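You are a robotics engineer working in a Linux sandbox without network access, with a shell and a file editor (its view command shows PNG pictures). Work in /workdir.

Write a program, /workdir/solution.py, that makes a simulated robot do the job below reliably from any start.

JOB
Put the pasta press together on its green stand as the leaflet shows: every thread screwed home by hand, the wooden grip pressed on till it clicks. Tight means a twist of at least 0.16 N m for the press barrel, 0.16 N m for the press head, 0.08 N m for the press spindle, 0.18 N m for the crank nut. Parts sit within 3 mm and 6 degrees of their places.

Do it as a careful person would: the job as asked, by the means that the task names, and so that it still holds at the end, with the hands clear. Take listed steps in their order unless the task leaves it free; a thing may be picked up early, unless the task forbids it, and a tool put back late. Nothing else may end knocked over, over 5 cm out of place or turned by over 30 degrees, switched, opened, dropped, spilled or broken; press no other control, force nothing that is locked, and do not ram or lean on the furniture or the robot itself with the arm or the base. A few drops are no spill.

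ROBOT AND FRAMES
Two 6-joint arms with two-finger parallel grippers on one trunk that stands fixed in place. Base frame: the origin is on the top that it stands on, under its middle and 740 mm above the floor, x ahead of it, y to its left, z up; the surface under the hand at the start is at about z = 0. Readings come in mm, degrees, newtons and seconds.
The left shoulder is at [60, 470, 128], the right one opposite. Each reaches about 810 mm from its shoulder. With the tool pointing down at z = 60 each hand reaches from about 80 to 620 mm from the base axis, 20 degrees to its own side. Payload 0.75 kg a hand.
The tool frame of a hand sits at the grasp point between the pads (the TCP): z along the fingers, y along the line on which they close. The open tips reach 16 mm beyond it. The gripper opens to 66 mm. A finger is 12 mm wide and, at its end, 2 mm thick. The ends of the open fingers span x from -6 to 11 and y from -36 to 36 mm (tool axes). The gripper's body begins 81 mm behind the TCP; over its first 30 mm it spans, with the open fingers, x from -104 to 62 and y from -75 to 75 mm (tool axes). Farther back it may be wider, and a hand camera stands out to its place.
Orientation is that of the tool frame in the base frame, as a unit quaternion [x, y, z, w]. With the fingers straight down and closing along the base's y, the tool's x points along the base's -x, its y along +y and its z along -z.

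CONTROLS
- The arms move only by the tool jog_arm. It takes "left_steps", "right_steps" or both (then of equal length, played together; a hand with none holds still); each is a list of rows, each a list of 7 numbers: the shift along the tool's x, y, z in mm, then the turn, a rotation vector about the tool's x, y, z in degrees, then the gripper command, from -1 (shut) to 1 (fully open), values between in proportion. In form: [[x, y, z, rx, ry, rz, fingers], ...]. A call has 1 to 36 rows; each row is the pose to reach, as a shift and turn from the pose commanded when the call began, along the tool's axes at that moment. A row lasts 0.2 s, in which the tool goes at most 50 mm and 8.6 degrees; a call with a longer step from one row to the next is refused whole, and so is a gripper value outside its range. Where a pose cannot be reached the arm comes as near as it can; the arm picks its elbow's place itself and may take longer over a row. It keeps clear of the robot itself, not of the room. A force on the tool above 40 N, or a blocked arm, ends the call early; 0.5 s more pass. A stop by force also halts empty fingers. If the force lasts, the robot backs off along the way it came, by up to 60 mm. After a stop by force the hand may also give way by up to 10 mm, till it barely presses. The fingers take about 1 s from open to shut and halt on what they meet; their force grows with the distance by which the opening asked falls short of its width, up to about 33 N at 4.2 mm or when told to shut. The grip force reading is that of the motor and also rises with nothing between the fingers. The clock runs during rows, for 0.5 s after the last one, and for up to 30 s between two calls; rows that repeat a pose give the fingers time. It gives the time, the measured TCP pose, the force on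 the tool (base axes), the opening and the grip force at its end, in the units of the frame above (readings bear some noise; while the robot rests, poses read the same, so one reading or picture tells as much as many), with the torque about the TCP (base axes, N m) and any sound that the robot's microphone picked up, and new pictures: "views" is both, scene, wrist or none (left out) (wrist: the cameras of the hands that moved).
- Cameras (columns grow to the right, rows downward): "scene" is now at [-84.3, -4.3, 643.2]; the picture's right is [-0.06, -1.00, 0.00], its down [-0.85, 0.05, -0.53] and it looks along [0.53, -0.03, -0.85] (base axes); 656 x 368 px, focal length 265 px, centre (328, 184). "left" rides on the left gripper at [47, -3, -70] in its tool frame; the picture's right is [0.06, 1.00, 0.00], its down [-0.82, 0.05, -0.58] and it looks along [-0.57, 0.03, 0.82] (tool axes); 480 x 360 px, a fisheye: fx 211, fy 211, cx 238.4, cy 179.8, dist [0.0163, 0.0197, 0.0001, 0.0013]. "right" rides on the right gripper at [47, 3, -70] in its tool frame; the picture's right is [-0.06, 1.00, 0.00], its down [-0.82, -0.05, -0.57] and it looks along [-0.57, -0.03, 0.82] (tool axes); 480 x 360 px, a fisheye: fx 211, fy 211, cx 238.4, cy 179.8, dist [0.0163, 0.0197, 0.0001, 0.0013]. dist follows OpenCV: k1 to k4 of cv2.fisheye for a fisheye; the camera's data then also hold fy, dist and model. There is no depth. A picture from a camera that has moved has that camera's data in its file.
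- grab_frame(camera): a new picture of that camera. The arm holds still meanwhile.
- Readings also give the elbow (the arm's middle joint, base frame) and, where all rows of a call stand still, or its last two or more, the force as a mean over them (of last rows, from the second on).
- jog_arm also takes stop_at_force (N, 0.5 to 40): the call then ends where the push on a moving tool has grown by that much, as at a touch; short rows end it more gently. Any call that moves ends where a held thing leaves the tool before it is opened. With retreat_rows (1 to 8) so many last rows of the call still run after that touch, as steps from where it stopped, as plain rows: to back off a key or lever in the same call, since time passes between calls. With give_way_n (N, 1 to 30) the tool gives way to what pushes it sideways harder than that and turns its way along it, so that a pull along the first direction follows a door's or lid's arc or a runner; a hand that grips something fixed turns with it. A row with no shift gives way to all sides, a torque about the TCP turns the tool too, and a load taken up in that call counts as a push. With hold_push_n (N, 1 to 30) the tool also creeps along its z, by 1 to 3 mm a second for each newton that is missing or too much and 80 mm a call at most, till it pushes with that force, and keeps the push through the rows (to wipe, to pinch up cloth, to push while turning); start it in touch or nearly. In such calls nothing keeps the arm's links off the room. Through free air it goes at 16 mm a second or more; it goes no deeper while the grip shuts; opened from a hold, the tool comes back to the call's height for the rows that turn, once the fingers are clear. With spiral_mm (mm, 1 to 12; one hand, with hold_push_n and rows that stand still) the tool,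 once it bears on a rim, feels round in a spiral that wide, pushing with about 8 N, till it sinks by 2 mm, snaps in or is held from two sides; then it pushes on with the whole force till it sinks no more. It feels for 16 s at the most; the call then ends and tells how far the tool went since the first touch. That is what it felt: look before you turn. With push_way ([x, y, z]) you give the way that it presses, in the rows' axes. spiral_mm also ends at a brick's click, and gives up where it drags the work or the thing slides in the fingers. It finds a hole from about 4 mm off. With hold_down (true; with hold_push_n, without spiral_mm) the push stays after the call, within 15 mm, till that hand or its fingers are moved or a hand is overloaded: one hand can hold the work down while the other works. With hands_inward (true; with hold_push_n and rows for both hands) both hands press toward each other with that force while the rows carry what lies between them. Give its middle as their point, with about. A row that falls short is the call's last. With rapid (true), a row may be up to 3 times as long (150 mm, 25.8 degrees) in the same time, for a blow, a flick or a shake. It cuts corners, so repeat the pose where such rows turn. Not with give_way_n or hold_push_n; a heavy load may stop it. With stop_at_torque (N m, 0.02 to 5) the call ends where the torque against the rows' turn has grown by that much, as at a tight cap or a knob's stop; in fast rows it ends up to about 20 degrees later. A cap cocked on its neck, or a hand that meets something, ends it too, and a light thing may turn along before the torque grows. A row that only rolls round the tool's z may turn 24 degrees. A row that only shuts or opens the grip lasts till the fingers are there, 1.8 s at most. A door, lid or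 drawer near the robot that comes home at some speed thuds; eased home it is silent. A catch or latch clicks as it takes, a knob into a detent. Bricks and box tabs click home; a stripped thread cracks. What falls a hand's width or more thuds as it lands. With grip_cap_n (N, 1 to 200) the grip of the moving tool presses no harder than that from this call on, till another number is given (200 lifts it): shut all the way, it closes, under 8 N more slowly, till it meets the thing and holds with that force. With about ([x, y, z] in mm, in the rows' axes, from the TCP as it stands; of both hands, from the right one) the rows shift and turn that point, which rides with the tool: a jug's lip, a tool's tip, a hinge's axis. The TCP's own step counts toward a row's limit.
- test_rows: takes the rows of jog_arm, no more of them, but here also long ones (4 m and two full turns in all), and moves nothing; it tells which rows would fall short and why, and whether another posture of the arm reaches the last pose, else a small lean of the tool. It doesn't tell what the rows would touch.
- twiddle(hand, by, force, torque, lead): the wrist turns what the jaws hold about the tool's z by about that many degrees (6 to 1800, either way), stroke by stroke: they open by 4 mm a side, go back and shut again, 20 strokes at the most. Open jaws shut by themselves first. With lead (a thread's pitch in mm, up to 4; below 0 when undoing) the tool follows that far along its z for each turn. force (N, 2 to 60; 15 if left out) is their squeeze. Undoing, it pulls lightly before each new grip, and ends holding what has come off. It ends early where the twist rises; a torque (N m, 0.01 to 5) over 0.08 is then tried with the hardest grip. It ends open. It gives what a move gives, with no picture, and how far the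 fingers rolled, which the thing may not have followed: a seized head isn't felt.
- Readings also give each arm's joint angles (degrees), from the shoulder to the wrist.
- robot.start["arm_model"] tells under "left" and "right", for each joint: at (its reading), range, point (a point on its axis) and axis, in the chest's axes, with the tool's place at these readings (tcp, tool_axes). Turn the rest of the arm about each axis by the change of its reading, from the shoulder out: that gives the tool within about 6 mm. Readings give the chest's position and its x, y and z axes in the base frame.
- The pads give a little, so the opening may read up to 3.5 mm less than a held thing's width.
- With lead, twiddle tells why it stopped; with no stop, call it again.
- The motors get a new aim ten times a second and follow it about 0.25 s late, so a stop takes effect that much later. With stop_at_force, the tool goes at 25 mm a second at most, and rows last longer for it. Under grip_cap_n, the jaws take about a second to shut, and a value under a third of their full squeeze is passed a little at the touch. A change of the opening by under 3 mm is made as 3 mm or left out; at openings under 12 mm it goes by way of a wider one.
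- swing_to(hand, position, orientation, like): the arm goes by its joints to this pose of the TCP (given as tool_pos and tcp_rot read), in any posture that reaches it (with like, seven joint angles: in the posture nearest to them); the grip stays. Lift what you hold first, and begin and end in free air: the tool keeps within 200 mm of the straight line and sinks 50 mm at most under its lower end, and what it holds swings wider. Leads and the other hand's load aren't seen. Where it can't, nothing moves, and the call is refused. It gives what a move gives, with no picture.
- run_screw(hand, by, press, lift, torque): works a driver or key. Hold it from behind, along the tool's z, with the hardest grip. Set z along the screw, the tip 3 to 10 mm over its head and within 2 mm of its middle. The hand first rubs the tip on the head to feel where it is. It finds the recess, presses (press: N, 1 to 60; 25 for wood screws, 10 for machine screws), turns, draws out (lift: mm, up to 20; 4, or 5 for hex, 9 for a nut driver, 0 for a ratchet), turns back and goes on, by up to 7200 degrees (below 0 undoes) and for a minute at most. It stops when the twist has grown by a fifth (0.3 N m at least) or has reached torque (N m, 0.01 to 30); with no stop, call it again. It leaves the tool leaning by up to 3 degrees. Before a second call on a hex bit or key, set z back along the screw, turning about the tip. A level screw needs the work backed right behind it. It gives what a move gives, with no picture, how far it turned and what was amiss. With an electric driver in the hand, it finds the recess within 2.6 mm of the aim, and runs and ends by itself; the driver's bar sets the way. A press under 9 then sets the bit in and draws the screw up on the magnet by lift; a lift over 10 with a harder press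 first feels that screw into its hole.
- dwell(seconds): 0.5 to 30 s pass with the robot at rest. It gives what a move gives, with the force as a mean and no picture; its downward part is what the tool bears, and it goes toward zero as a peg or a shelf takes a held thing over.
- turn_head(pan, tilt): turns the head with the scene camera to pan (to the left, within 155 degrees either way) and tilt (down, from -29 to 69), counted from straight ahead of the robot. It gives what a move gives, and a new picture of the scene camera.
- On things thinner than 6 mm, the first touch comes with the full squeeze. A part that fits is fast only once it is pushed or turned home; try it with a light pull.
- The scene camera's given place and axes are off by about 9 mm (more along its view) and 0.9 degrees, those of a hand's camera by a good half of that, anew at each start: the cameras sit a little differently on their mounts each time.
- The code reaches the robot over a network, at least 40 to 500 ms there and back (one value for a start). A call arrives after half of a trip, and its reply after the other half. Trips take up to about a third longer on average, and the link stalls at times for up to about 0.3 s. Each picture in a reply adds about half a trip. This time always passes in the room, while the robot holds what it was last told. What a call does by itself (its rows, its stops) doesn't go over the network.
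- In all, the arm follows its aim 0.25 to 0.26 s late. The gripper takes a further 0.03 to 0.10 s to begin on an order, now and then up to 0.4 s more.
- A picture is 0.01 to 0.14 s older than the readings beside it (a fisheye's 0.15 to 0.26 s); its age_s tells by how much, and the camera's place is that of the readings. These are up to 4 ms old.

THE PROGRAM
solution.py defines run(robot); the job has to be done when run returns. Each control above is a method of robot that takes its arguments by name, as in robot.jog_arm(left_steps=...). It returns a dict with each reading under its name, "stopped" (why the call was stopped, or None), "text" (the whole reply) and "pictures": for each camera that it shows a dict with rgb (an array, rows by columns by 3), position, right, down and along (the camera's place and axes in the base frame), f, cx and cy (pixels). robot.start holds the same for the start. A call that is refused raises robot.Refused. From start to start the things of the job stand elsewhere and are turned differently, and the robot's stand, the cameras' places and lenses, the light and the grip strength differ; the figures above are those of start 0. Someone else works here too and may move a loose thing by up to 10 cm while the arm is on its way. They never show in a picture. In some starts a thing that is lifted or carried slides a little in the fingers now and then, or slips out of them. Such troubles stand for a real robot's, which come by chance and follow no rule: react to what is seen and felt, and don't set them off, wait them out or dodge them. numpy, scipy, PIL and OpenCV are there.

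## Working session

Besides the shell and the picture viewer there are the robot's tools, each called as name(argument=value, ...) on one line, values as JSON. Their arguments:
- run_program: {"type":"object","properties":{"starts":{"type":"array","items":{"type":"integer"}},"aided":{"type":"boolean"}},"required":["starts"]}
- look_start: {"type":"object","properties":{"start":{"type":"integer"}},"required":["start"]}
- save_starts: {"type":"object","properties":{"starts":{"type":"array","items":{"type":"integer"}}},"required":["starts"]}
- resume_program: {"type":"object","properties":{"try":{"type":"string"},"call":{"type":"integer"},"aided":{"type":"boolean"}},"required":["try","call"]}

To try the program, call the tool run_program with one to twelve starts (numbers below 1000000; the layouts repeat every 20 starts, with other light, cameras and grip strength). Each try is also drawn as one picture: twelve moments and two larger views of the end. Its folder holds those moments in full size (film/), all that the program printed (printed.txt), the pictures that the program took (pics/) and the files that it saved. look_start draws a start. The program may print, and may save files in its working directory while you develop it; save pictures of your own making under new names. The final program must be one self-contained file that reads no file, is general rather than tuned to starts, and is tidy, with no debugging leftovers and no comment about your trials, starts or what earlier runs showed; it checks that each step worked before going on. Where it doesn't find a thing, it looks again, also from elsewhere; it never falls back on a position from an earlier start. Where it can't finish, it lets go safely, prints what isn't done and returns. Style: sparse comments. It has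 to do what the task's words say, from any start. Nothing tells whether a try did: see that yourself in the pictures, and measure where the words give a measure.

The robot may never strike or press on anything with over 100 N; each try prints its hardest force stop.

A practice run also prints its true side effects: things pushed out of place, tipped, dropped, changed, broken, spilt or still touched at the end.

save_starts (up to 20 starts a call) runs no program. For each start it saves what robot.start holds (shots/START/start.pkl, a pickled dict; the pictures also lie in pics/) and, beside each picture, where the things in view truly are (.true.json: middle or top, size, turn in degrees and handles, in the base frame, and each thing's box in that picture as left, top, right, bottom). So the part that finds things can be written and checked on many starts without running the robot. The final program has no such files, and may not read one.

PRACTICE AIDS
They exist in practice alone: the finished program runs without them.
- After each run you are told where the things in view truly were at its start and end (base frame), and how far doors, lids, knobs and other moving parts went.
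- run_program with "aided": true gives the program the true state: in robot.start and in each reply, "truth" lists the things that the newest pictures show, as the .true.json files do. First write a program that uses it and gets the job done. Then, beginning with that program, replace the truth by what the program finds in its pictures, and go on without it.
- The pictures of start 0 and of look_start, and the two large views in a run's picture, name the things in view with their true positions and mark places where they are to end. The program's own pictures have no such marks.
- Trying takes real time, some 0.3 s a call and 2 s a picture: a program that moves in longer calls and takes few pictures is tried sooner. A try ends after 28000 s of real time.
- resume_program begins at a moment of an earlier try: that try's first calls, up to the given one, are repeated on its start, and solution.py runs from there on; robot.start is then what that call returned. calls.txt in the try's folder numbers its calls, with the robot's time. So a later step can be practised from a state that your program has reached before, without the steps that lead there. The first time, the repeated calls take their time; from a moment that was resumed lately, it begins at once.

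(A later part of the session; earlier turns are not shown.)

```bash
cd /workdir && ls dev && wc -l dev/m*.py && cat dev/m1_geometry.py dev/m2_shapes.py
```

```text
__pycache__
arm0.py
ba.py
boot.py
data3.pkl
det.pkl
devtools.py
exp.py
kin.py
logger.py
m1_geometry.py
m2_shapes.py
m3_vision.py
m4_motion.py
m5_survey.py
m6_handling.py
models0.py
old
sheet.py
t1.py
t2.py
vis0.py
  121 dev/m1_geometry.py
  177 dev/m2_shapes.py
  312 dev/m3_vision.py
  205 dev/m4_motion.py
  152 dev/m5_survey.py
   80 dev/m6_handling.py
   31 dev/models0.py
 1078 total
from functools import lru_cache

import cv2
import numpy as np
from scipy.optimize import least_squares
from scipy.spatial import ConvexHull
from scipy.spatial.transform import Rotation

DEG = np.pi / 180
UP = np.array([0.0, 0.0, 1.0])


# ---------------------------------------------------------------- poses and kinematics

def unit(v):
    return v / np.maximum(np.linalg.norm(v, axis=-1, keepdims=True), 1e-9)


def wrap(angle, period=2 * np.pi):
    return (angle + period / 2) % period - period / 2


def ry(a):
    c, s = np.cos(a), np.sin(a)
    return np.array([[c, 0, s], [0, 1, 0], [-s, 0, c]])


def rz(a):
    c, s = np.cos(a), np.sin(a)
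    return np.array([[c, -s, 0], [s, c, 0], [0, 0, 1]])


def rotation(vector):
    return cv2.Rodrigues(np.array(vector, float))[0]


def frame(p=(0, 0, 0), R=np.eye(3)):
    T = np.eye(4)
    T[:3, :3], T[:3, 3] = R, p
    return T


def inv(T):
    return frame(-T[:3, :3].T @ T[:3, 3], T[:3, :3].T)


def carry(T, X):
    return np.asarray(X, float) @ T[:3, :3].T + T[:3, 3]


def shifted(T, by):
    return frame(T[:3, 3] + by, T[:3, :3])


def nudged(T, twist):
    """T shifted and turned about its own origin, in the outer frame's axes."""
    return frame(T[:3, 3] + twist[:3], rotation(twist[3:]) @ T[:3, :3])


def between(A, B):
    """The twist that nudges A into B."""
    return np.r_[B[:3, 3] - A[:3, 3], Rotation.from_matrix(B[:3, :3] @ A[:3, :3].T).as_rotvec()]


def spun(T, centre, angle):
    """T turned about the vertical through centre."""
    return frame(centre + rz(angle) @ (T[:3, 3] - centre), rz(angle) @ T[:3, :3])


def yaw_of(T):
    return np.arctan2(T[1, 0] - T[0, 1], T[0, 0] + T[1, 1])


def pointing(azimuth, lean):
    """Fingers down, their tips leaning toward the azimuth."""
    return rz(azimuth) @ ry(np.pi - lean)


SIDE = {'left': 1.0, 'right': -1.0}
UPPER_ARM, FOREARM, HAND, BEND = 305.94, 300.0, 199.75, 11.31 * DEG
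JOINT_LOW = np.array([-170, -95, 28, -165, 18, -168]) * DEG
JOINT_HIGH = np.array([170, 65, 160, 165, 121, 168]) * DEG


def shoulder(hand):
    return np.array([60.0, 470.0 * SIDE[hand], 128.0])


class Linkage:
    """An arm's kinematics, in its usual elbow-up posture."""

    def __init__(self, hand, shift=0.0):
        self.mirror, self.base = -SIDE[hand], shoulder(hand) + shift

    def chain(self, q):
        """The tool's pose, a point on each joint's axis, and the axes."""
        m, base = self.mirror, self.base
        turret = rz(m * q[0])
        elbow = base + turret @ ry(q[1] + BEND)[:, 2] * UPPER_ARM
        fore = turret @ ry(q[1] + q[2]) @ rz(m * q[3])
        wrist = elbow + fore[:, 2] * FOREARM
        R = fore @ ry(q[4]) @ rz(m * q[5])
        axes = np.array([m * UP, turret[:, 1], turret[:, 1], m * fore[:, 2], fore[:, 1], m * R[:, 2]])
        return frame(wrist + R[:, 2] * HAND, R), np.array([base, base, elbow, elbow, wrist, wrist]), axes

    def forward(self, q):
        return self.chain(q)[0]

    def inverse(self, T):
        m, d = self.mirror, T[:3, 3] - T[:3, 2] * HAND - self.base
        c = np.clip((d @ d - UPPER_ARM ** 2 - FOREARM ** 2) / (2 * UPPER_ARM * FOREARM), -1, 1)
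        bend, azimuth = np.arccos(c), np.arctan2(d[1], d[0])
        rise = np.arctan2(np.hypot(d[0], d[1]), d[2]) - np.arctan2(FOREARM * np.sin(bend), UPPER_ARM + FOREARM * c)
        M = (rz(azimuth) @ ry(rise + bend)).T @ T[:3, :3]
        return np.array([m * azimuth, rise - BEND, bend + BEND, m * np.arctan2(M[1, 2], M[0, 2]),
                         np.arccos(np.clip(M[2, 2], -1, 1)), m * np.arctan2(M[2, 1], -M[2, 0])])


def leeway(q):
    """How far the joints are from the ends of their useful range."""
    return np.minimum(q - JOINT_LOW, JOINT_HIGH - q).min()
from m1_geometry import *


# ---------------------------------------------------------------- shapes, for seeing and for keeping clear

def stretch(a, b, out, step):
    n = max(1, int(np.linalg.norm(b - a) / step))
    return a + (b - a) * ((np.arange(n) + 0.5) / n)[:, None], np.tile(unit(b - a), (n, 1)), np.tile(out, (n, 1))


def circle(x, y, r, z, step):
    a = np.linspace(0, 2 * np.pi, max(10, int(2 * np.pi * r / step)), endpoint=False)
    out = np.stack([np.cos(a), np.sin(a), 0 * a], 1)
    return out * r + [x, y, z], np.stack([-out[:, 1], out[:, 0], 0 * a], 1), out


class Hull:
    def __init__(self, corners):
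        corners = np.array(corners, float)
        hull = ConvexHull(corners)
        N = hull.equations[:, :3]
        self.planes, self.faces = np.unique(hull.equations.round(6), axis=0), corners[hull.simplices]
        self.edges = [(*corners[np.delete(hull.simplices[i], k)], N[i], N[j])
                      for i, near in enumerate(hull.neighbors) for k, j in enumerate(near)
                      if j > i and N[i] @ N[j] < 0.999]

    def enter(self, eye, rays):
        rate, gap = rays @ self.planes[:, :3].T, -(self.planes[:, :3] @ eye + self.planes[:, 3])
        t = gap / np.where(np.abs(rate) < 1e-9, 1e-9, rate)
        first, last = np.where(rate < 0, t, 0).max(1), np.where(rate >= 0, t, np.inf).min(1)
        return np.where((first <= last) & (last > 0), first, np.inf)

    def outline(self, eye, step):
        for a, b, m, n in self.edges:
            if (m @ (eye - a) > 0) != (n @ (eye - a) > 0):
                yield stretch(a, b, m + n, step)

    def distance(self, X):
        return (X @ self.planes[:, :3].T + self.planes[:, 3]).max(1)

    def points(self, step):
        found = []
        for face in self.faces:
            a, b, c = np.roll(face, -1 - np.argmax(np.linalg.norm(face - np.roll(face, 1, 0), axis=1)), 0)
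            n, m = (int(np.linalg.norm(v - a) / step) + 1 for v in (b, c))
            found += [a + (b - a) * i / n + (c - a) * j / m
                      for i in range(n + 1) for j in range(m + 1) if i * m + j * n <= n * m]
        return np.array(found)


class Cone:
    def __init__(self, r0, z0, r1, z1, x=0):
        self.r0, self.z0, self.r1, self.z1, self.x = r0, z0, r1, z1, x
        self.slope = (r1 - r0) / (z1 - z0)

    def radius(self, z):
        return self.r0 + self.slope * (z - self.z0)

    def enter(self, eye, rays):
        dz = np.where(np.abs(rays[:, 2]) < 1e-9, 1e-9, rays[:, 2])
        first, last = np.sort([(self.z0 - eye[2]) / dz, (self.z1 - eye[2]) / dz], axis=0)
        first = np.maximum(first, 0)
        x, y, r = eye[0] - self.x, eye[1], self.radius(eye[2])
        A = rays[:, 0] ** 2 + rays[:, 1] ** 2 - (self.slope * dz) ** 2 + 1e-12
        B = x * rays[:, 0] + y * rays[:, 1] - r * self.slope * dz
        C = x * x + y * y - r * r
        root = B * B - A * C
        side = np.where(root >= 0, (-B - np.sqrt(np.abs(root))) / A, np.inf)
        t = np.where(A * first ** 2 + 2 * B * first + C <= 0, first, side)
        return np.where((t >= first) & (t <= last), t, np.inf)

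    def outline(self, eye, step):
        for r, z, cap in ((self.r0, self.z0, -1), (self.r1, self.z1, 1)):
            X, along, out = circle(self.x, 0, r, z, step)
            side = unit(out - self.slope * UP)
            keep = (((eye - X) * side).sum(1) > 0) != (cap * (eye[2] - z) > 0)
            yield X[keep], along[keep], side[keep] + cap * UP
        x, y = eye[0] - self.x, eye[1]
        ratio = self.radius(eye[2]) / max(np.hypot(x, y), 1e-9)
        if abs(ratio) < 1:
            for a in np.arctan2(y, x) + np.arccos(ratio) * np.array([-1, 1]):
                out = np.array([np.cos(a), np.sin(a), 0])
                yield stretch(out * self.r0 + [self.x, 0, self.z0], out * self.r1 + [self.x, 0, self.z1],
                              out - self.slope * UP, step)

    def distance(self, X):
        side = np.hypot(X[:, 0] - self.x, X[:, 1]) - self.radius(np.clip(X[:, 2], self.z0, self.z1))
        end = np.maximum(self.z0 - X[:, 2], X[:, 2] - self.z1)
        return np.where((side > 0) & (end > 0), np.hypot(side, end), np.maximum(side, end))

    def points(self, step):
        heights = np.linspace(self.z0, self.z1, int((self.z1 - self.z0) / step) + 2)
        return np.vstack([circle(self.x, 0, self.radius(z), z, step)[0] for z in heights])


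def turned(*profile):
    return [Cone(*a, *b) for a, b in zip(profile, profile[1:]) if b[1] > a[1]]


def box(x0, x1, y0, y1, z0, z1):
    return Hull([(x, y, z) for x in (x0, x1) for y in (y0, y1) for z in (z0, z1)])


class Shape:
    """Convex pieces, with rings and lines drawn on them. Blind pieces hide things but show no edges."""

    def __init__(self, pieces, rings=(), lines=(), blind=(), step=18):
        self.pieces, self.rings, self.lines = list(pieces), rings, lines
        self.solids = self.pieces + list(blind)
        self.cloud = np.unique(np.vstack([piece.points(step) for piece in self.solids]).round(1), axis=0)
        self.middle = (self.cloud.min(0) + self.cloud.max(0)) / 2
        self.size = np.linalg.norm(self.cloud - self.middle, axis=1).max() + 1

    def enter(self, eye, rays):
        return np.min([piece.enter(eye, rays) for piece in self.solids], axis=0)

    def distance(self, X):
        return np.min([piece.distance(X) for piece in self.solids], axis=0)

    def outline(self, eye, step):
        """Visible edge points, their directions, their outward normals, and which lie on the silhouette."""
        rims = [s for piece in self.pieces for s in piece.outline(eye, step)]
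        marks = [circle(*ring, step) for ring in self.rings]
        marks += [stretch(np.array(a, float), np.array(b, float), np.ones(3), step) for a, b in self.lines]
        X, along, out = (np.concatenate(a) for a in zip(*rims, *marks))
        drawn = np.arange(len(X)) >= sum(len(s[0]) for s in rims)
        normal = unit(np.cross(X - eye, along))
        normal *= np.where((normal * out).sum(1) < 0, -1, 1)[:, None]
        far = np.linalg.norm(X - eye, axis=1)
        behind = self.enter(eye, unit(X + np.where(drawn[:, None], 0, 0.4) * normal - eye))
        keep = behind > far + np.where(drawn, -1, 8)
        return X[keep], along[keep], normal[keep], np.isinf(behind[keep])


def fingertips(gap):
    """The fingers' edges near their tips, as the hand's own camera sees them."""
    trace = np.array([(13.8, 13.4, -10), (8.8, 1.2, 15.9), (8.8, 0, 15.9), (-1.25, 0, 15.9), (-10.3, 2.5, -10)])
    sides = [(trace + [0, gap / 2, 0]) * [1, side, 1] for side in (-1, 1)]
    return Shape([], lines=[(t[i], t[i + 1]) for t in sides for i in (0, 2, 3)], blind=[box(-1, 1, -1, 1, -1, 1)])


@lru_cache(None)
def fingers(gap):
    tip, middle = (16.3, (-1.7, 9.2), (-0.3, 1.7)), (-10, (-11, 14.3), (2, 13.9))
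    root, rail = (-45, (-28, 22), (4, 28)), (-76, (-34, 24), (4, 30))
    return Shape([Hull([(x, side * (gap / 2 + y), z) for z, xs, ys in sections for x in xs for y in ys])
                  for side in (-1, 1) for sections in ((tip, middle), (middle, root), (root, rail))], step=14)


GRIPPER = Shape([box(-34, 34, -77, 77, -105, -75), box(-37, 28, -36, 36, -215, -105),
                 box(-117, -34, -32, 32, -130, -95), box(34, 64, -12, 12, -92, -66)], step=24)

SQUARE = [(5.9, 5.9, 10.9), (-5.9, 5.9, 10.9), (-5.9, -5.9, 10.9), (5.9, -5.9, 10.9)]
CRANK_THROW = 75.8
SHAPES = {
    'die': Shape(turned((20.1, 0), (20.1, 15.3), (19.4, 16))),
    'barrel': Shape(turned((29.3, 0), (29.3, 12.3), (22.2, 28.8), (22.2, 55), (22.85, 55), (22.85, 84),
                           (23, 84), (23, 103.5))),
    'piston': Shape(turned((18.4, 0), (18.4, 61), (17.4, 62))),
    'head': Shape(turned((27.5, 0), (28.2, 0.7), (28.2, 18.4), (25.1, 20.8), (12.9, 20.8), (12.9, 33.2)),
                  rings=[(0, 0, 7.75, 33.2)]),
    'spindle': Shape(turned((7, 0), (7, 40), (12.5, 40), (12.5, 59)) + turned((3.3, 70.5), (3.3, 84)),
                     blind=turned((7.5, 59), (7.5, 70.5))),
    'crank': Shape([Cone(14.5, 0, 14.5, 10.9), box(0, 86.9, -8.1, 8.1, 0, 10.2),
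                    Cone(3.7, 10.2, 3.7, 29.8, x=CRANK_THROW)], lines=list(zip(SQUARE, SQUARE[1:] + SQUARE[:1]))),
    'nut': Shape(turned((11.5, 0), (12.5, 1), (12.5, 13), (11.5, 14)), rings=[(0, 0, 3.55, 14)]),
    'grip': Shape(turned((8.1, 0), (9.4, 14.8), (11.9, 34), (11.5, 45), (8, 51.4))),
    'holder': Shape(turned((30.6, 0), (31.6, 1), (31.6, 31), (30.6, 32)), rings=[(0, 0, 7.4, 32)]),
    'stand': Shape([box(-59.05, 59.05, -86.9, 86.9, 0, 10.2), Cone(25.4, 82.4, 25.4, 94), Cone(40, 68.2, 40, 82.4),
                    box(-18.6, 18.6, 53.5, 68.8, 10.2, 81), box(-18.6, 18.6, -68.8, -53.5, 10.2, 81)],
                   rings=[(x, y, 7, 12.4) for x in (-46.15, 46.15) for y in (-74.15, 74.15)],
                   blind=[box(-15, 15, -60, 60, 68.2, 82.4)]),
    'leaflet': Shape([Hull([(x + dx, y, z) for x, z in ((0, 0), (135, 265)) for dx in (0, 3) for y in (-210, 210)])]),
    'mast': Shape([Cone(58, 0, 58, 50), Hull([(x + dx, y, z) for x, z in ((0, 0), (-70, 640))
                                              for dx in (-30, 30) for y in (-30, 30)])]),
    'foot': Shape(turned((110, 0), (110, 25), (70, 25), (70, 170))),
}
```

```bash
cd /workdir && cat dev/m3_vision.py
```

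```text
from m2_shapes import *


# ---------------------------------------------------------------- pictures

def sample(image, uv):
    flat = np.asarray(uv, np.float32).reshape(len(uv), -1, 2)
    found = cv2.remap(image, flat[..., 0], flat[..., 1], cv2.INTER_LINEAR, borderMode=cv2.BORDER_REPLICATE)
    return found.reshape(*uv.shape[:-1], -1)


class View:
    """A picture of a hand's camera, placed by the arm's calibration."""

    def __init__(self, arm, picture):
        self.arm, self.rgb, self.q, self.gap = arm, picture['rgb'], arm.read_joints, arm.gap
        self.focal = np.array([picture['f'], picture['fy']])
        self.centre = np.array([picture['cx'], picture['cy']])
        self.bend = np.array([*picture['dist'][::-1], 1.0])
        self.fingers = fingers(round(self.gap))
        r, g, b = np.moveaxis(self.rgb.astype(np.float32) / 130, 2, 0)
        self.features = np.dstack([(r + g + b) / 3, 1.6 * (r - g), 0.8 * (r + g) - 1.6 * b])
        self.place()
        self.masks = colours(self)

    def place(self):
        self.tool = self.arm.links.forward(self.q + self.arm.errors[:6])
        self.pose = self.tool @ nudged(self.arm.mount, self.arm.errors[6:12])
        self.eye = self.pose[:3, 3]

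    def project(self, X):
        v = (np.asarray(X, float) - self.eye) @ self.pose[:3, :3]
        r = np.maximum(np.hypot(v[..., 0], v[..., 1]), 1e-9)
        angle = np.arctan2(r, v[..., 2])
        return v[..., :2] * (angle * np.polyval(self.bend, angle ** 2) / r)[..., None] * self.focal + self.centre

    def rays(self, uv):
        m = (np.asarray(uv, float) - self.centre) / self.focal
        angle = r = np.maximum(np.hypot(m[..., 0], m[..., 1]), 1e-9)
        for _ in range(8):
            angle = r / np.polyval(self.bend, angle ** 2)
        return np.concatenate([m * (np.sin(angle) / r)[..., None], np.cos(angle)[..., None]], -1) @ self.pose[:3, :3].T

    def point_at(self, uv, z):
        rays = self.rays(uv)
        return self.eye + rays * (z - self.eye[2]) / np.minimum(rays[..., 2:], -1e-3)

    def inside(self, uv):
        corner = np.array(self.rgb.shape[1::-1])
        return ((uv > 3) & (uv < corner - 4)).all(-1) & (np.linalg.norm(uv - self.centre, axis=-1) < 222)

    def depth(self, rays, bodies):
        """How far each ray runs before it meets one of the (shape, pose) bodies."""
        depth = np.full(len(rays), np.inf)
        for shape, T in bodies:
            to = carry(T, shape.middle) - self.eye
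            near = rays @ to > np.sqrt(to @ to - shape.size ** 2) if to @ to > shape.size ** 2 else depth > 0
            if near.any():
                depth[near] = np.minimum(depth[near], shape.enter(carry(inv(T), self.eye), rays[near] @ T[:3, :3]))
        return depth

    def free(self, bodies):
        """A mask of the pixels that show neither the fingers nor these bodies."""
        height, width = self.rgb.shape[:2]
        grid = np.dstack(np.meshgrid(np.arange(1.5, width, 4), np.arange(1.5, height, 4)))
        uv = grid.reshape(-1, 2)
        free = self.inside(uv) & np.isinf(self.depth(self.rays(uv), list(bodies) + [(self.fingers, self.tool)]))
        return cv2.resize(free.reshape(grid.shape[:2]).astype(np.float32), (width, height))

    def step(self, shape, T):
        return 3.2 * np.linalg.norm(carry(T, shape.middle) - self.eye) / self.focal[0]

    def contour(self, shape, T, others):
        """The edges that this view shows of a body: points, pixels moved per mm, pixels, normals, silhouette."""
        X, along, out, outer = shape.outline(carry(inv(T), self.eye), self.step(shape, T))
        X, along, out = carry(T, X), along @ T[:3, :3].T, out @ T[:3, :3].T
        uv, far = self.project(X), np.linalg.norm(X - self.eye, axis=1)
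        keep = self.inside(uv)
        for side in (-1, 1):
            keep &= self.depth(unit(X + side * out * far[:, None] / 130 - self.eye), others) > far - 1 + 3 * (side > 0)
        normal = unit(self.project(X + 0.1 * along) - uv)[:, ::-1] * [1, -1]
        gain = ((self.project(X + 0.1 * out) - uv) * normal).sum(1)[:, None] * 10
        return X[keep], (out * np.abs(gain))[keep], uv[keep], (normal * np.sign(gain))[keep], outer[keep]

    def edges(self, uv, normal, reach):
        """Offsets and weights of the edges found along each normal."""
        s = np.arange(-reach - 1, reach + 1.01, 0.5)
        across = (normal[:, ::-1] * [1, -1])[:, None, None] * np.array([-1.3, 0, 1.3])[:, None]
        f = sample(self.features, uv[:, None, None] + s[:, None, None] * normal[:, None, None] + across).mean(2)
        slope = np.linalg.norm(f[:, 3:-1] - f[:, 1:-3], axis=2)
        a, b, c = slope[:, :-2], slope[:, 1:-1], slope[:, 2:]
        offset = s[3:-3] + 0.25 * np.clip((c - a) / np.maximum(2 * b - a - c, 1e-6), -1, 1)
        weight = b ** 3 / (b ** 2 + 0.05 ** 2) / np.maximum(slope.max(1, keepdims=True), 1e-6)
        return offset, weight * ((b >= a) & (b > c))


def spread(shift, turn, axes=np.eye(3), about=(0, 0, 0)):
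    """Columns of twists that say how far a pose may be off: mm along the axes, degrees about them through a point."""
    basis = np.zeros((6, 6))
    basis[:3, :3], basis[3:, 3:] = axes * shift, axes * turn * DEG
    basis[:3, 3:] = np.cross(about, basis[3:, 3:].T).T
    return basis


class Fit:
    """A body's pose, fitted to the edges in a view from a guess with a given spread."""

    def __init__(self, view, shape, guess, basis, others=(), reach=6, hidden=True):
        others = list(others) + [(view.fingers, view.tool)] * hidden
        self.view, self.camera, self.shape, self.pose, self.others = view, view.pose, shape, guess, others
        self.score, self.count, self.covariance = 0.0, 0, basis @ basis.T
        x = np.zeros(basis.shape[1])
        for span in [r for r in (24, 12, 6) if r <= reach] + [3, 3]:
            X, gain, uv, normal, _ = view.contour(shape, self.pose, others)
            if len(X) < 8:
                self.score = 0.0
                return
            J = np.hstack([gain, np.cross(X - self.pose[:3, 3], gain)]) @ basis
            offset, weight = view.edges(uv, normal, span)
            step = np.zeros(len(x))
            for width in span * np.array([0.55, 0.42, 0.33, 0.27]):
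                p = weight * np.exp(-0.5 * ((offset - (J @ step)[:, None]) / width) ** 2)
                total = p.sum(1)
                trust = total / (total + 0.08) / width ** 2 / 3
                H = (J.T * trust) @ J + np.eye(len(x))
                step = np.linalg.solve(H, (J.T * trust) @ ((p * offset).sum(1) / np.maximum(total, 1e-9)) - x)
            x += step
            self.pose = nudged(guess, basis @ x)
        self.score, self.count = np.minimum(total * 1.5, 1).mean(), len(X)
        self.covariance, self.surprise = basis @ np.linalg.solve(H, basis.T), np.linalg.norm(x)


def fuse(fits):
    """The mean pose of several fits, each trusted where it is sure."""
    floor = spread(0.5, 0.2)
    weights = [np.linalg.inv(fit.covariance + floor @ floor) for fit in fits]
    pull = sum(w @ between(fits[0].pose, fit.pose) for w, fit in zip(weights, fits))
    return nudged(fits[0].pose, np.linalg.solve(sum(weights), pull))


# ---------------------------------------------------------------- finding things

# Each loose thing's colour and the ways it can rest on the table: tilt of its axis, height of its origin.
LOOSE = {
    'die': ('copper', [(0, 0)]),
    'barrel': ('brass', [(94, 30.1), (0, 0)]),
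    'piston': ('blue', [(0, 0), (90, 18.4)]),
    'head': ('brass', [(0, 0)]),
    'spindle': ('steel', [(90, 12.5)]),
    'crank': ('red', [(0, 0)]),
    'nut': ('brass', [(0, 0)]),
    'grip': ('brown', [(83.6, 8.05)]),
    'holder': ('wood', [(0, 0)]),
}


def over_table(X):
    return (np.abs(X[..., :2] - [280, 0]) < [370, 560]).all(-1)


def colours(view):
    """Masks of the colours of the job's things, judged against the table's colour."""
    f = np.log(cv2.GaussianBlur(view.rgb, (0, 0), 0.7).astype(np.float32) + 6)
    light, red, blue = f.mean(2), f[..., 0] - f[..., 1], f[..., 2] - f[..., 1]
    grid = np.dstack(np.meshgrid(np.arange(0, f.shape[1], 6), np.arange(0, f.shape[0], 6))).reshape(-1, 2)
    ground = view.inside(grid) & over_table(view.point_at(grid, 0))
    u, v = grid[ground if ground.sum() > 200 else view.inside(grid)].T
    table = light[v, u] >= np.percentile(light[v, u], 70)
    light, red, blue = (c - np.median(c[v[table], u[table]]) for c in (light, red, blue))
    grain = np.abs(light - cv2.GaussianBlur(light, (0, 0), 2))
    plain = (np.abs(red) < 0.15) & (blue > -0.15) & (blue < 0.35) & (light > -1.5)
    return {
        'brass': (blue < -0.36) & (red > 0.0) & (red < -0.6 * blue) & (light > -1.9),
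        'copper': (blue < -0.15) & (red > 0.33) & (red < -2.2 * blue) & (red > -0.6 * blue) & (light > -1.3),
        'red': (red > 0.45) & (red > -2.5 * blue),
        'blue': (blue > 0.25) & (red < -0.15) & (light > -1.7),
        'brown': (red > 0.15) & (red < 0.7) & (blue < 0.03) & (red > -1.0 * blue) & (light < -0.5),
        'wood': (red > 0.07) & (red < 0.35) & (blue < -0.08) & (blue > -0.42) & (light > -1.1),
        'green': (red < -0.12) & (blue < 0.12) & (light < -0.4),
        'steel': (cv2.GaussianBlur(grain, (0, 0), 1.5) > 0.03) & (cv2.erode(plain.astype(np.uint8), np.ones((5, 5))) > 0),
    }


def patches(mask, least=12):
    """Pixel coordinates of each patch in a mask."""
    mask = cv2.morphologyEx(mask.astype(np.uint8), cv2.MORPH_OPEN, np.ones((3, 3)))
    count, labels, stats, _ = cv2.connectedComponentsWithStats(cv2.morphologyEx(mask, cv2.MORPH_CLOSE, np.ones((3, 3))))
    return [np.argwhere(labels == i)[:, ::-1] for i in range(1, count) if stats[i, cv2.CC_STAT_AREA] >= least]


def share(view, colour, uv):
    """The share of these pixels that show a colour."""
    uv = uv[view.inside(uv)]
    return sample(view.masks[colour].astype(np.float32), uv).mean() if len(uv) else 0.0


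def spot_stand(view):
    """The best fit of the stand round a brass ring on green, in a view that may be off by degrees."""
    fits = []
    for patch in patches(view.masks['brass'], 30):
        ring = view.point_at(patch, 90)
        centre = (ring.min(0) + ring.max(0)) / 2
        if not 38 < np.ptp(ring, axis=0).max() < 80 or not over_table(centre):
            continue
        if share(view, 'green', view.project(circle(*centre[:2], 34, 82, 8)[0])) < 0.45:
            continue
        for yaw in np.array([0, 15, -15, 30, -30, 45, -45, 60, -60, 75, -75, 90]) * DEG:
            fits.append(Fit(view, SHAPES['stand'], frame(centre * [1, 1, 0], rz(yaw)), spread(10, (4, 4, 6)), reach=12))
            if fits[-1].score > 0.7:
                break
    return max(fits, key=lambda fit: fit.score * min(1, fit.count / 150), default=None)


def spot_leaflet(views, others):
    """The leaflet's pose: a search for its pale face before a darker ground, then a fit of its edges."""
    grid = np.stack(np.meshgrid(np.arange(380, 660, 12.0), np.arange(-330, 331, 12.0), np.arange(-20, 21, 5) * DEG), -1)
    grid = grid.reshape(-1, 3)
    edge = [(y, 1.0, 0, 1) for y in np.linspace(-190, 190, 7)]
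    edge += [(210 * side, t, side, 0) for side in (-1, 1) for t in (0.5, 0.7, 0.9)]
    votes = np.zeros(len(grid))
    for view in views:
        grey = np.log(cv2.GaussianBlur(view.features[..., 0], (0, 0), 1.5) + 0.05)
        free = view.free(others)
        shades = []
        for out in (-9, 9):
            x, y, z = np.transpose([(135 * (t + up * out / 297), y + side * out, 265 * (t + up * out / 297))
                                    for y, t, side, up in edge])
            c, s = np.cos(grid[:, 2:]), np.sin(grid[:, 2:])
            uv = view.project(np.stack([grid[:, :1] + c * x - s * y, grid[:, 1:2] + s * x + c * y, z + 0 * c], -1))
            shades.append(np.where(sample(free, uv)[..., 0] > 0.99, sample(grey, uv)[..., 0], np.nan))
        votes += np.nansum(np.clip(shades[0] - shades[1], 0, 0.5) - 0.2, axis=1)
    x, y, yaw = grid[np.argmax(votes)]
    pose = frame((x, y, 0), rz(yaw))
    for reach in (12, 6):
        fits = [Fit(view, SHAPES['leaflet'], pose, spread((8, 8, 0.5), (0.2, 0.5, 3)), others, reach) for view in views]
        fits = [fit for fit in fits if fit.score > 0.6]
        if sum(fit.count for fit in fits) < 150:
            return None
        pose = fuse(fits)
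    return pose


def likeness(name, fit):
    """How well a fit's edges and colours match a thing, and how much of the thing is in view."""
    view, colour = fit.view, LOOSE[name][0]
    _, _, uv, normal, outer = view.contour(fit.shape, fit.pose, fit.others)
    whole = len(fit.shape.outline(carry(inv(fit.pose), view.eye), view.step(fit.shape, fit.pose))[0])
    if outer.sum() < 6:
        return 0.0, 0.0
    uv, normal = uv[outer], normal[outer]
    contrast = share(view, colour, uv - 2.5 * normal) - share(view, colour, uv + (7 if colour == 'steel' else 3) * normal)
    return fit.score * np.clip(0.4 + contrast, 0, 1), fit.count / whole


def spot(view, name, others, free, rests=None):
    """Fits of a loose thing at the patches of its colour, with their likeness."""
    colour, ways = LOOSE[name]
    shape, found = SHAPES[name], []
    for patch in patches(view.masks[colour] & (free > 0.5)):
        for tilt, height in ways[:rests]:
            rest = frame(height * UP, ry(tilt * DEG))
            middle = carry(rest, shape.middle * [1, 1, 0.35 if name == 'crank' else 1])
            ground = view.point_at(patch, middle[2])
            centre = ground.mean(0)
            far = np.linalg.norm(centre - view.eye)
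            width = np.linalg.norm(np.ptp(patch, axis=0)) * far / view.focal[0]
            if not over_table(centre) or far > 560 or not 0.9 < width / shape.size < 3.2:
                continue
            long = np.linalg.eigh(np.cov(ground[:, :2].T))[1][:, 1]
            for yaw in np.arctan2(long[1], long[0]) + np.array([0, np.pi] if tilt or name == 'crank' else [0]):
                guess = frame(centre * [1, 1, 0], rz(yaw)) @ shifted(rest, -middle * [1, 1, 0])
                fit = Fit(view, shape, guess, spread((6, 6, 0.7), (0.2, 0.2, 10), about=centre - guess[:3, 3]), others,
                          reach=12 if far < 260 else 6)
                like, part = likeness(name, fit)
                found.append((like * min(1, part + 0.25), fit))
    return found


# ---------------------------------------------------------------- calibration

# Likely sizes of an arm's errors: joint offsets, the camera mount's shift and turn, the base's shift.
ERROR_SIZE = np.r_[np.array([0.8, 0.5, 0.5, 2.5, 2.5, 2.5]) * DEG, 5, 5, 5, np.full(3, 0.5 * DEG), 8, 6, 1.5]


def calibrate(arms, stand, stand_fits, tip_fits):
    """Solves for each arm's errors, and returns the stand's pose."""
    def sighting(fit, shift, turn):
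        noise = spread(shift, turn, about=fit.camera[:3, 3] - fit.pose[:3, 3])
        weight = np.linalg.inv(np.linalg.cholesky(fit.covariance + noise @ noise.T))
        return fit.view, fit.camera, fit.pose, weight

    def unpack(x):
        errors = {arm: x[3 + 15 * i:18 + 15 * i] * ERROR_SIZE for i, arm in enumerate(arms)}
        return errors, nudged(stand, np.array([x[0] * 30, x[1] * 30, 0, 0, 0, x[2] * 0.1]))

    def misfit(x):
        errors, place = unpack(x)
        mounts = {arm: inv(nudged(arm.mount, errors[arm][6:12])) for arm in arms}
        out = [x]
        for view, camera, seen, weight in stands:
            tool = Linkage(view.arm.hand, errors[view.arm][12:]).forward(view.q + errors[view.arm][:6])
            out.append(weight @ between(seen, camera @ mounts[view.arm] @ inv(tool) @ place))
        for view, camera, seen, weight in tips:
            out.append(weight @ between(seen, camera @ mounts[view.arm]))
        return np.concatenate(out)

    stands, tips = [sighting(fit, 0.4, 0.09) for fit in stand_fits], [sighting(fit, 0.2, 0.1) for fit in tip_fits]
    start = np.concatenate([np.zeros(3)] + [arm.errors / ERROR_SIZE for arm in arms])
    errors, place = unpack(least_squares(misfit, start, loss='soft_l1', f_scale=2, max_nfev=12).x)
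    for arm in arms:
        arm.correct(errors[arm])
    return place
```

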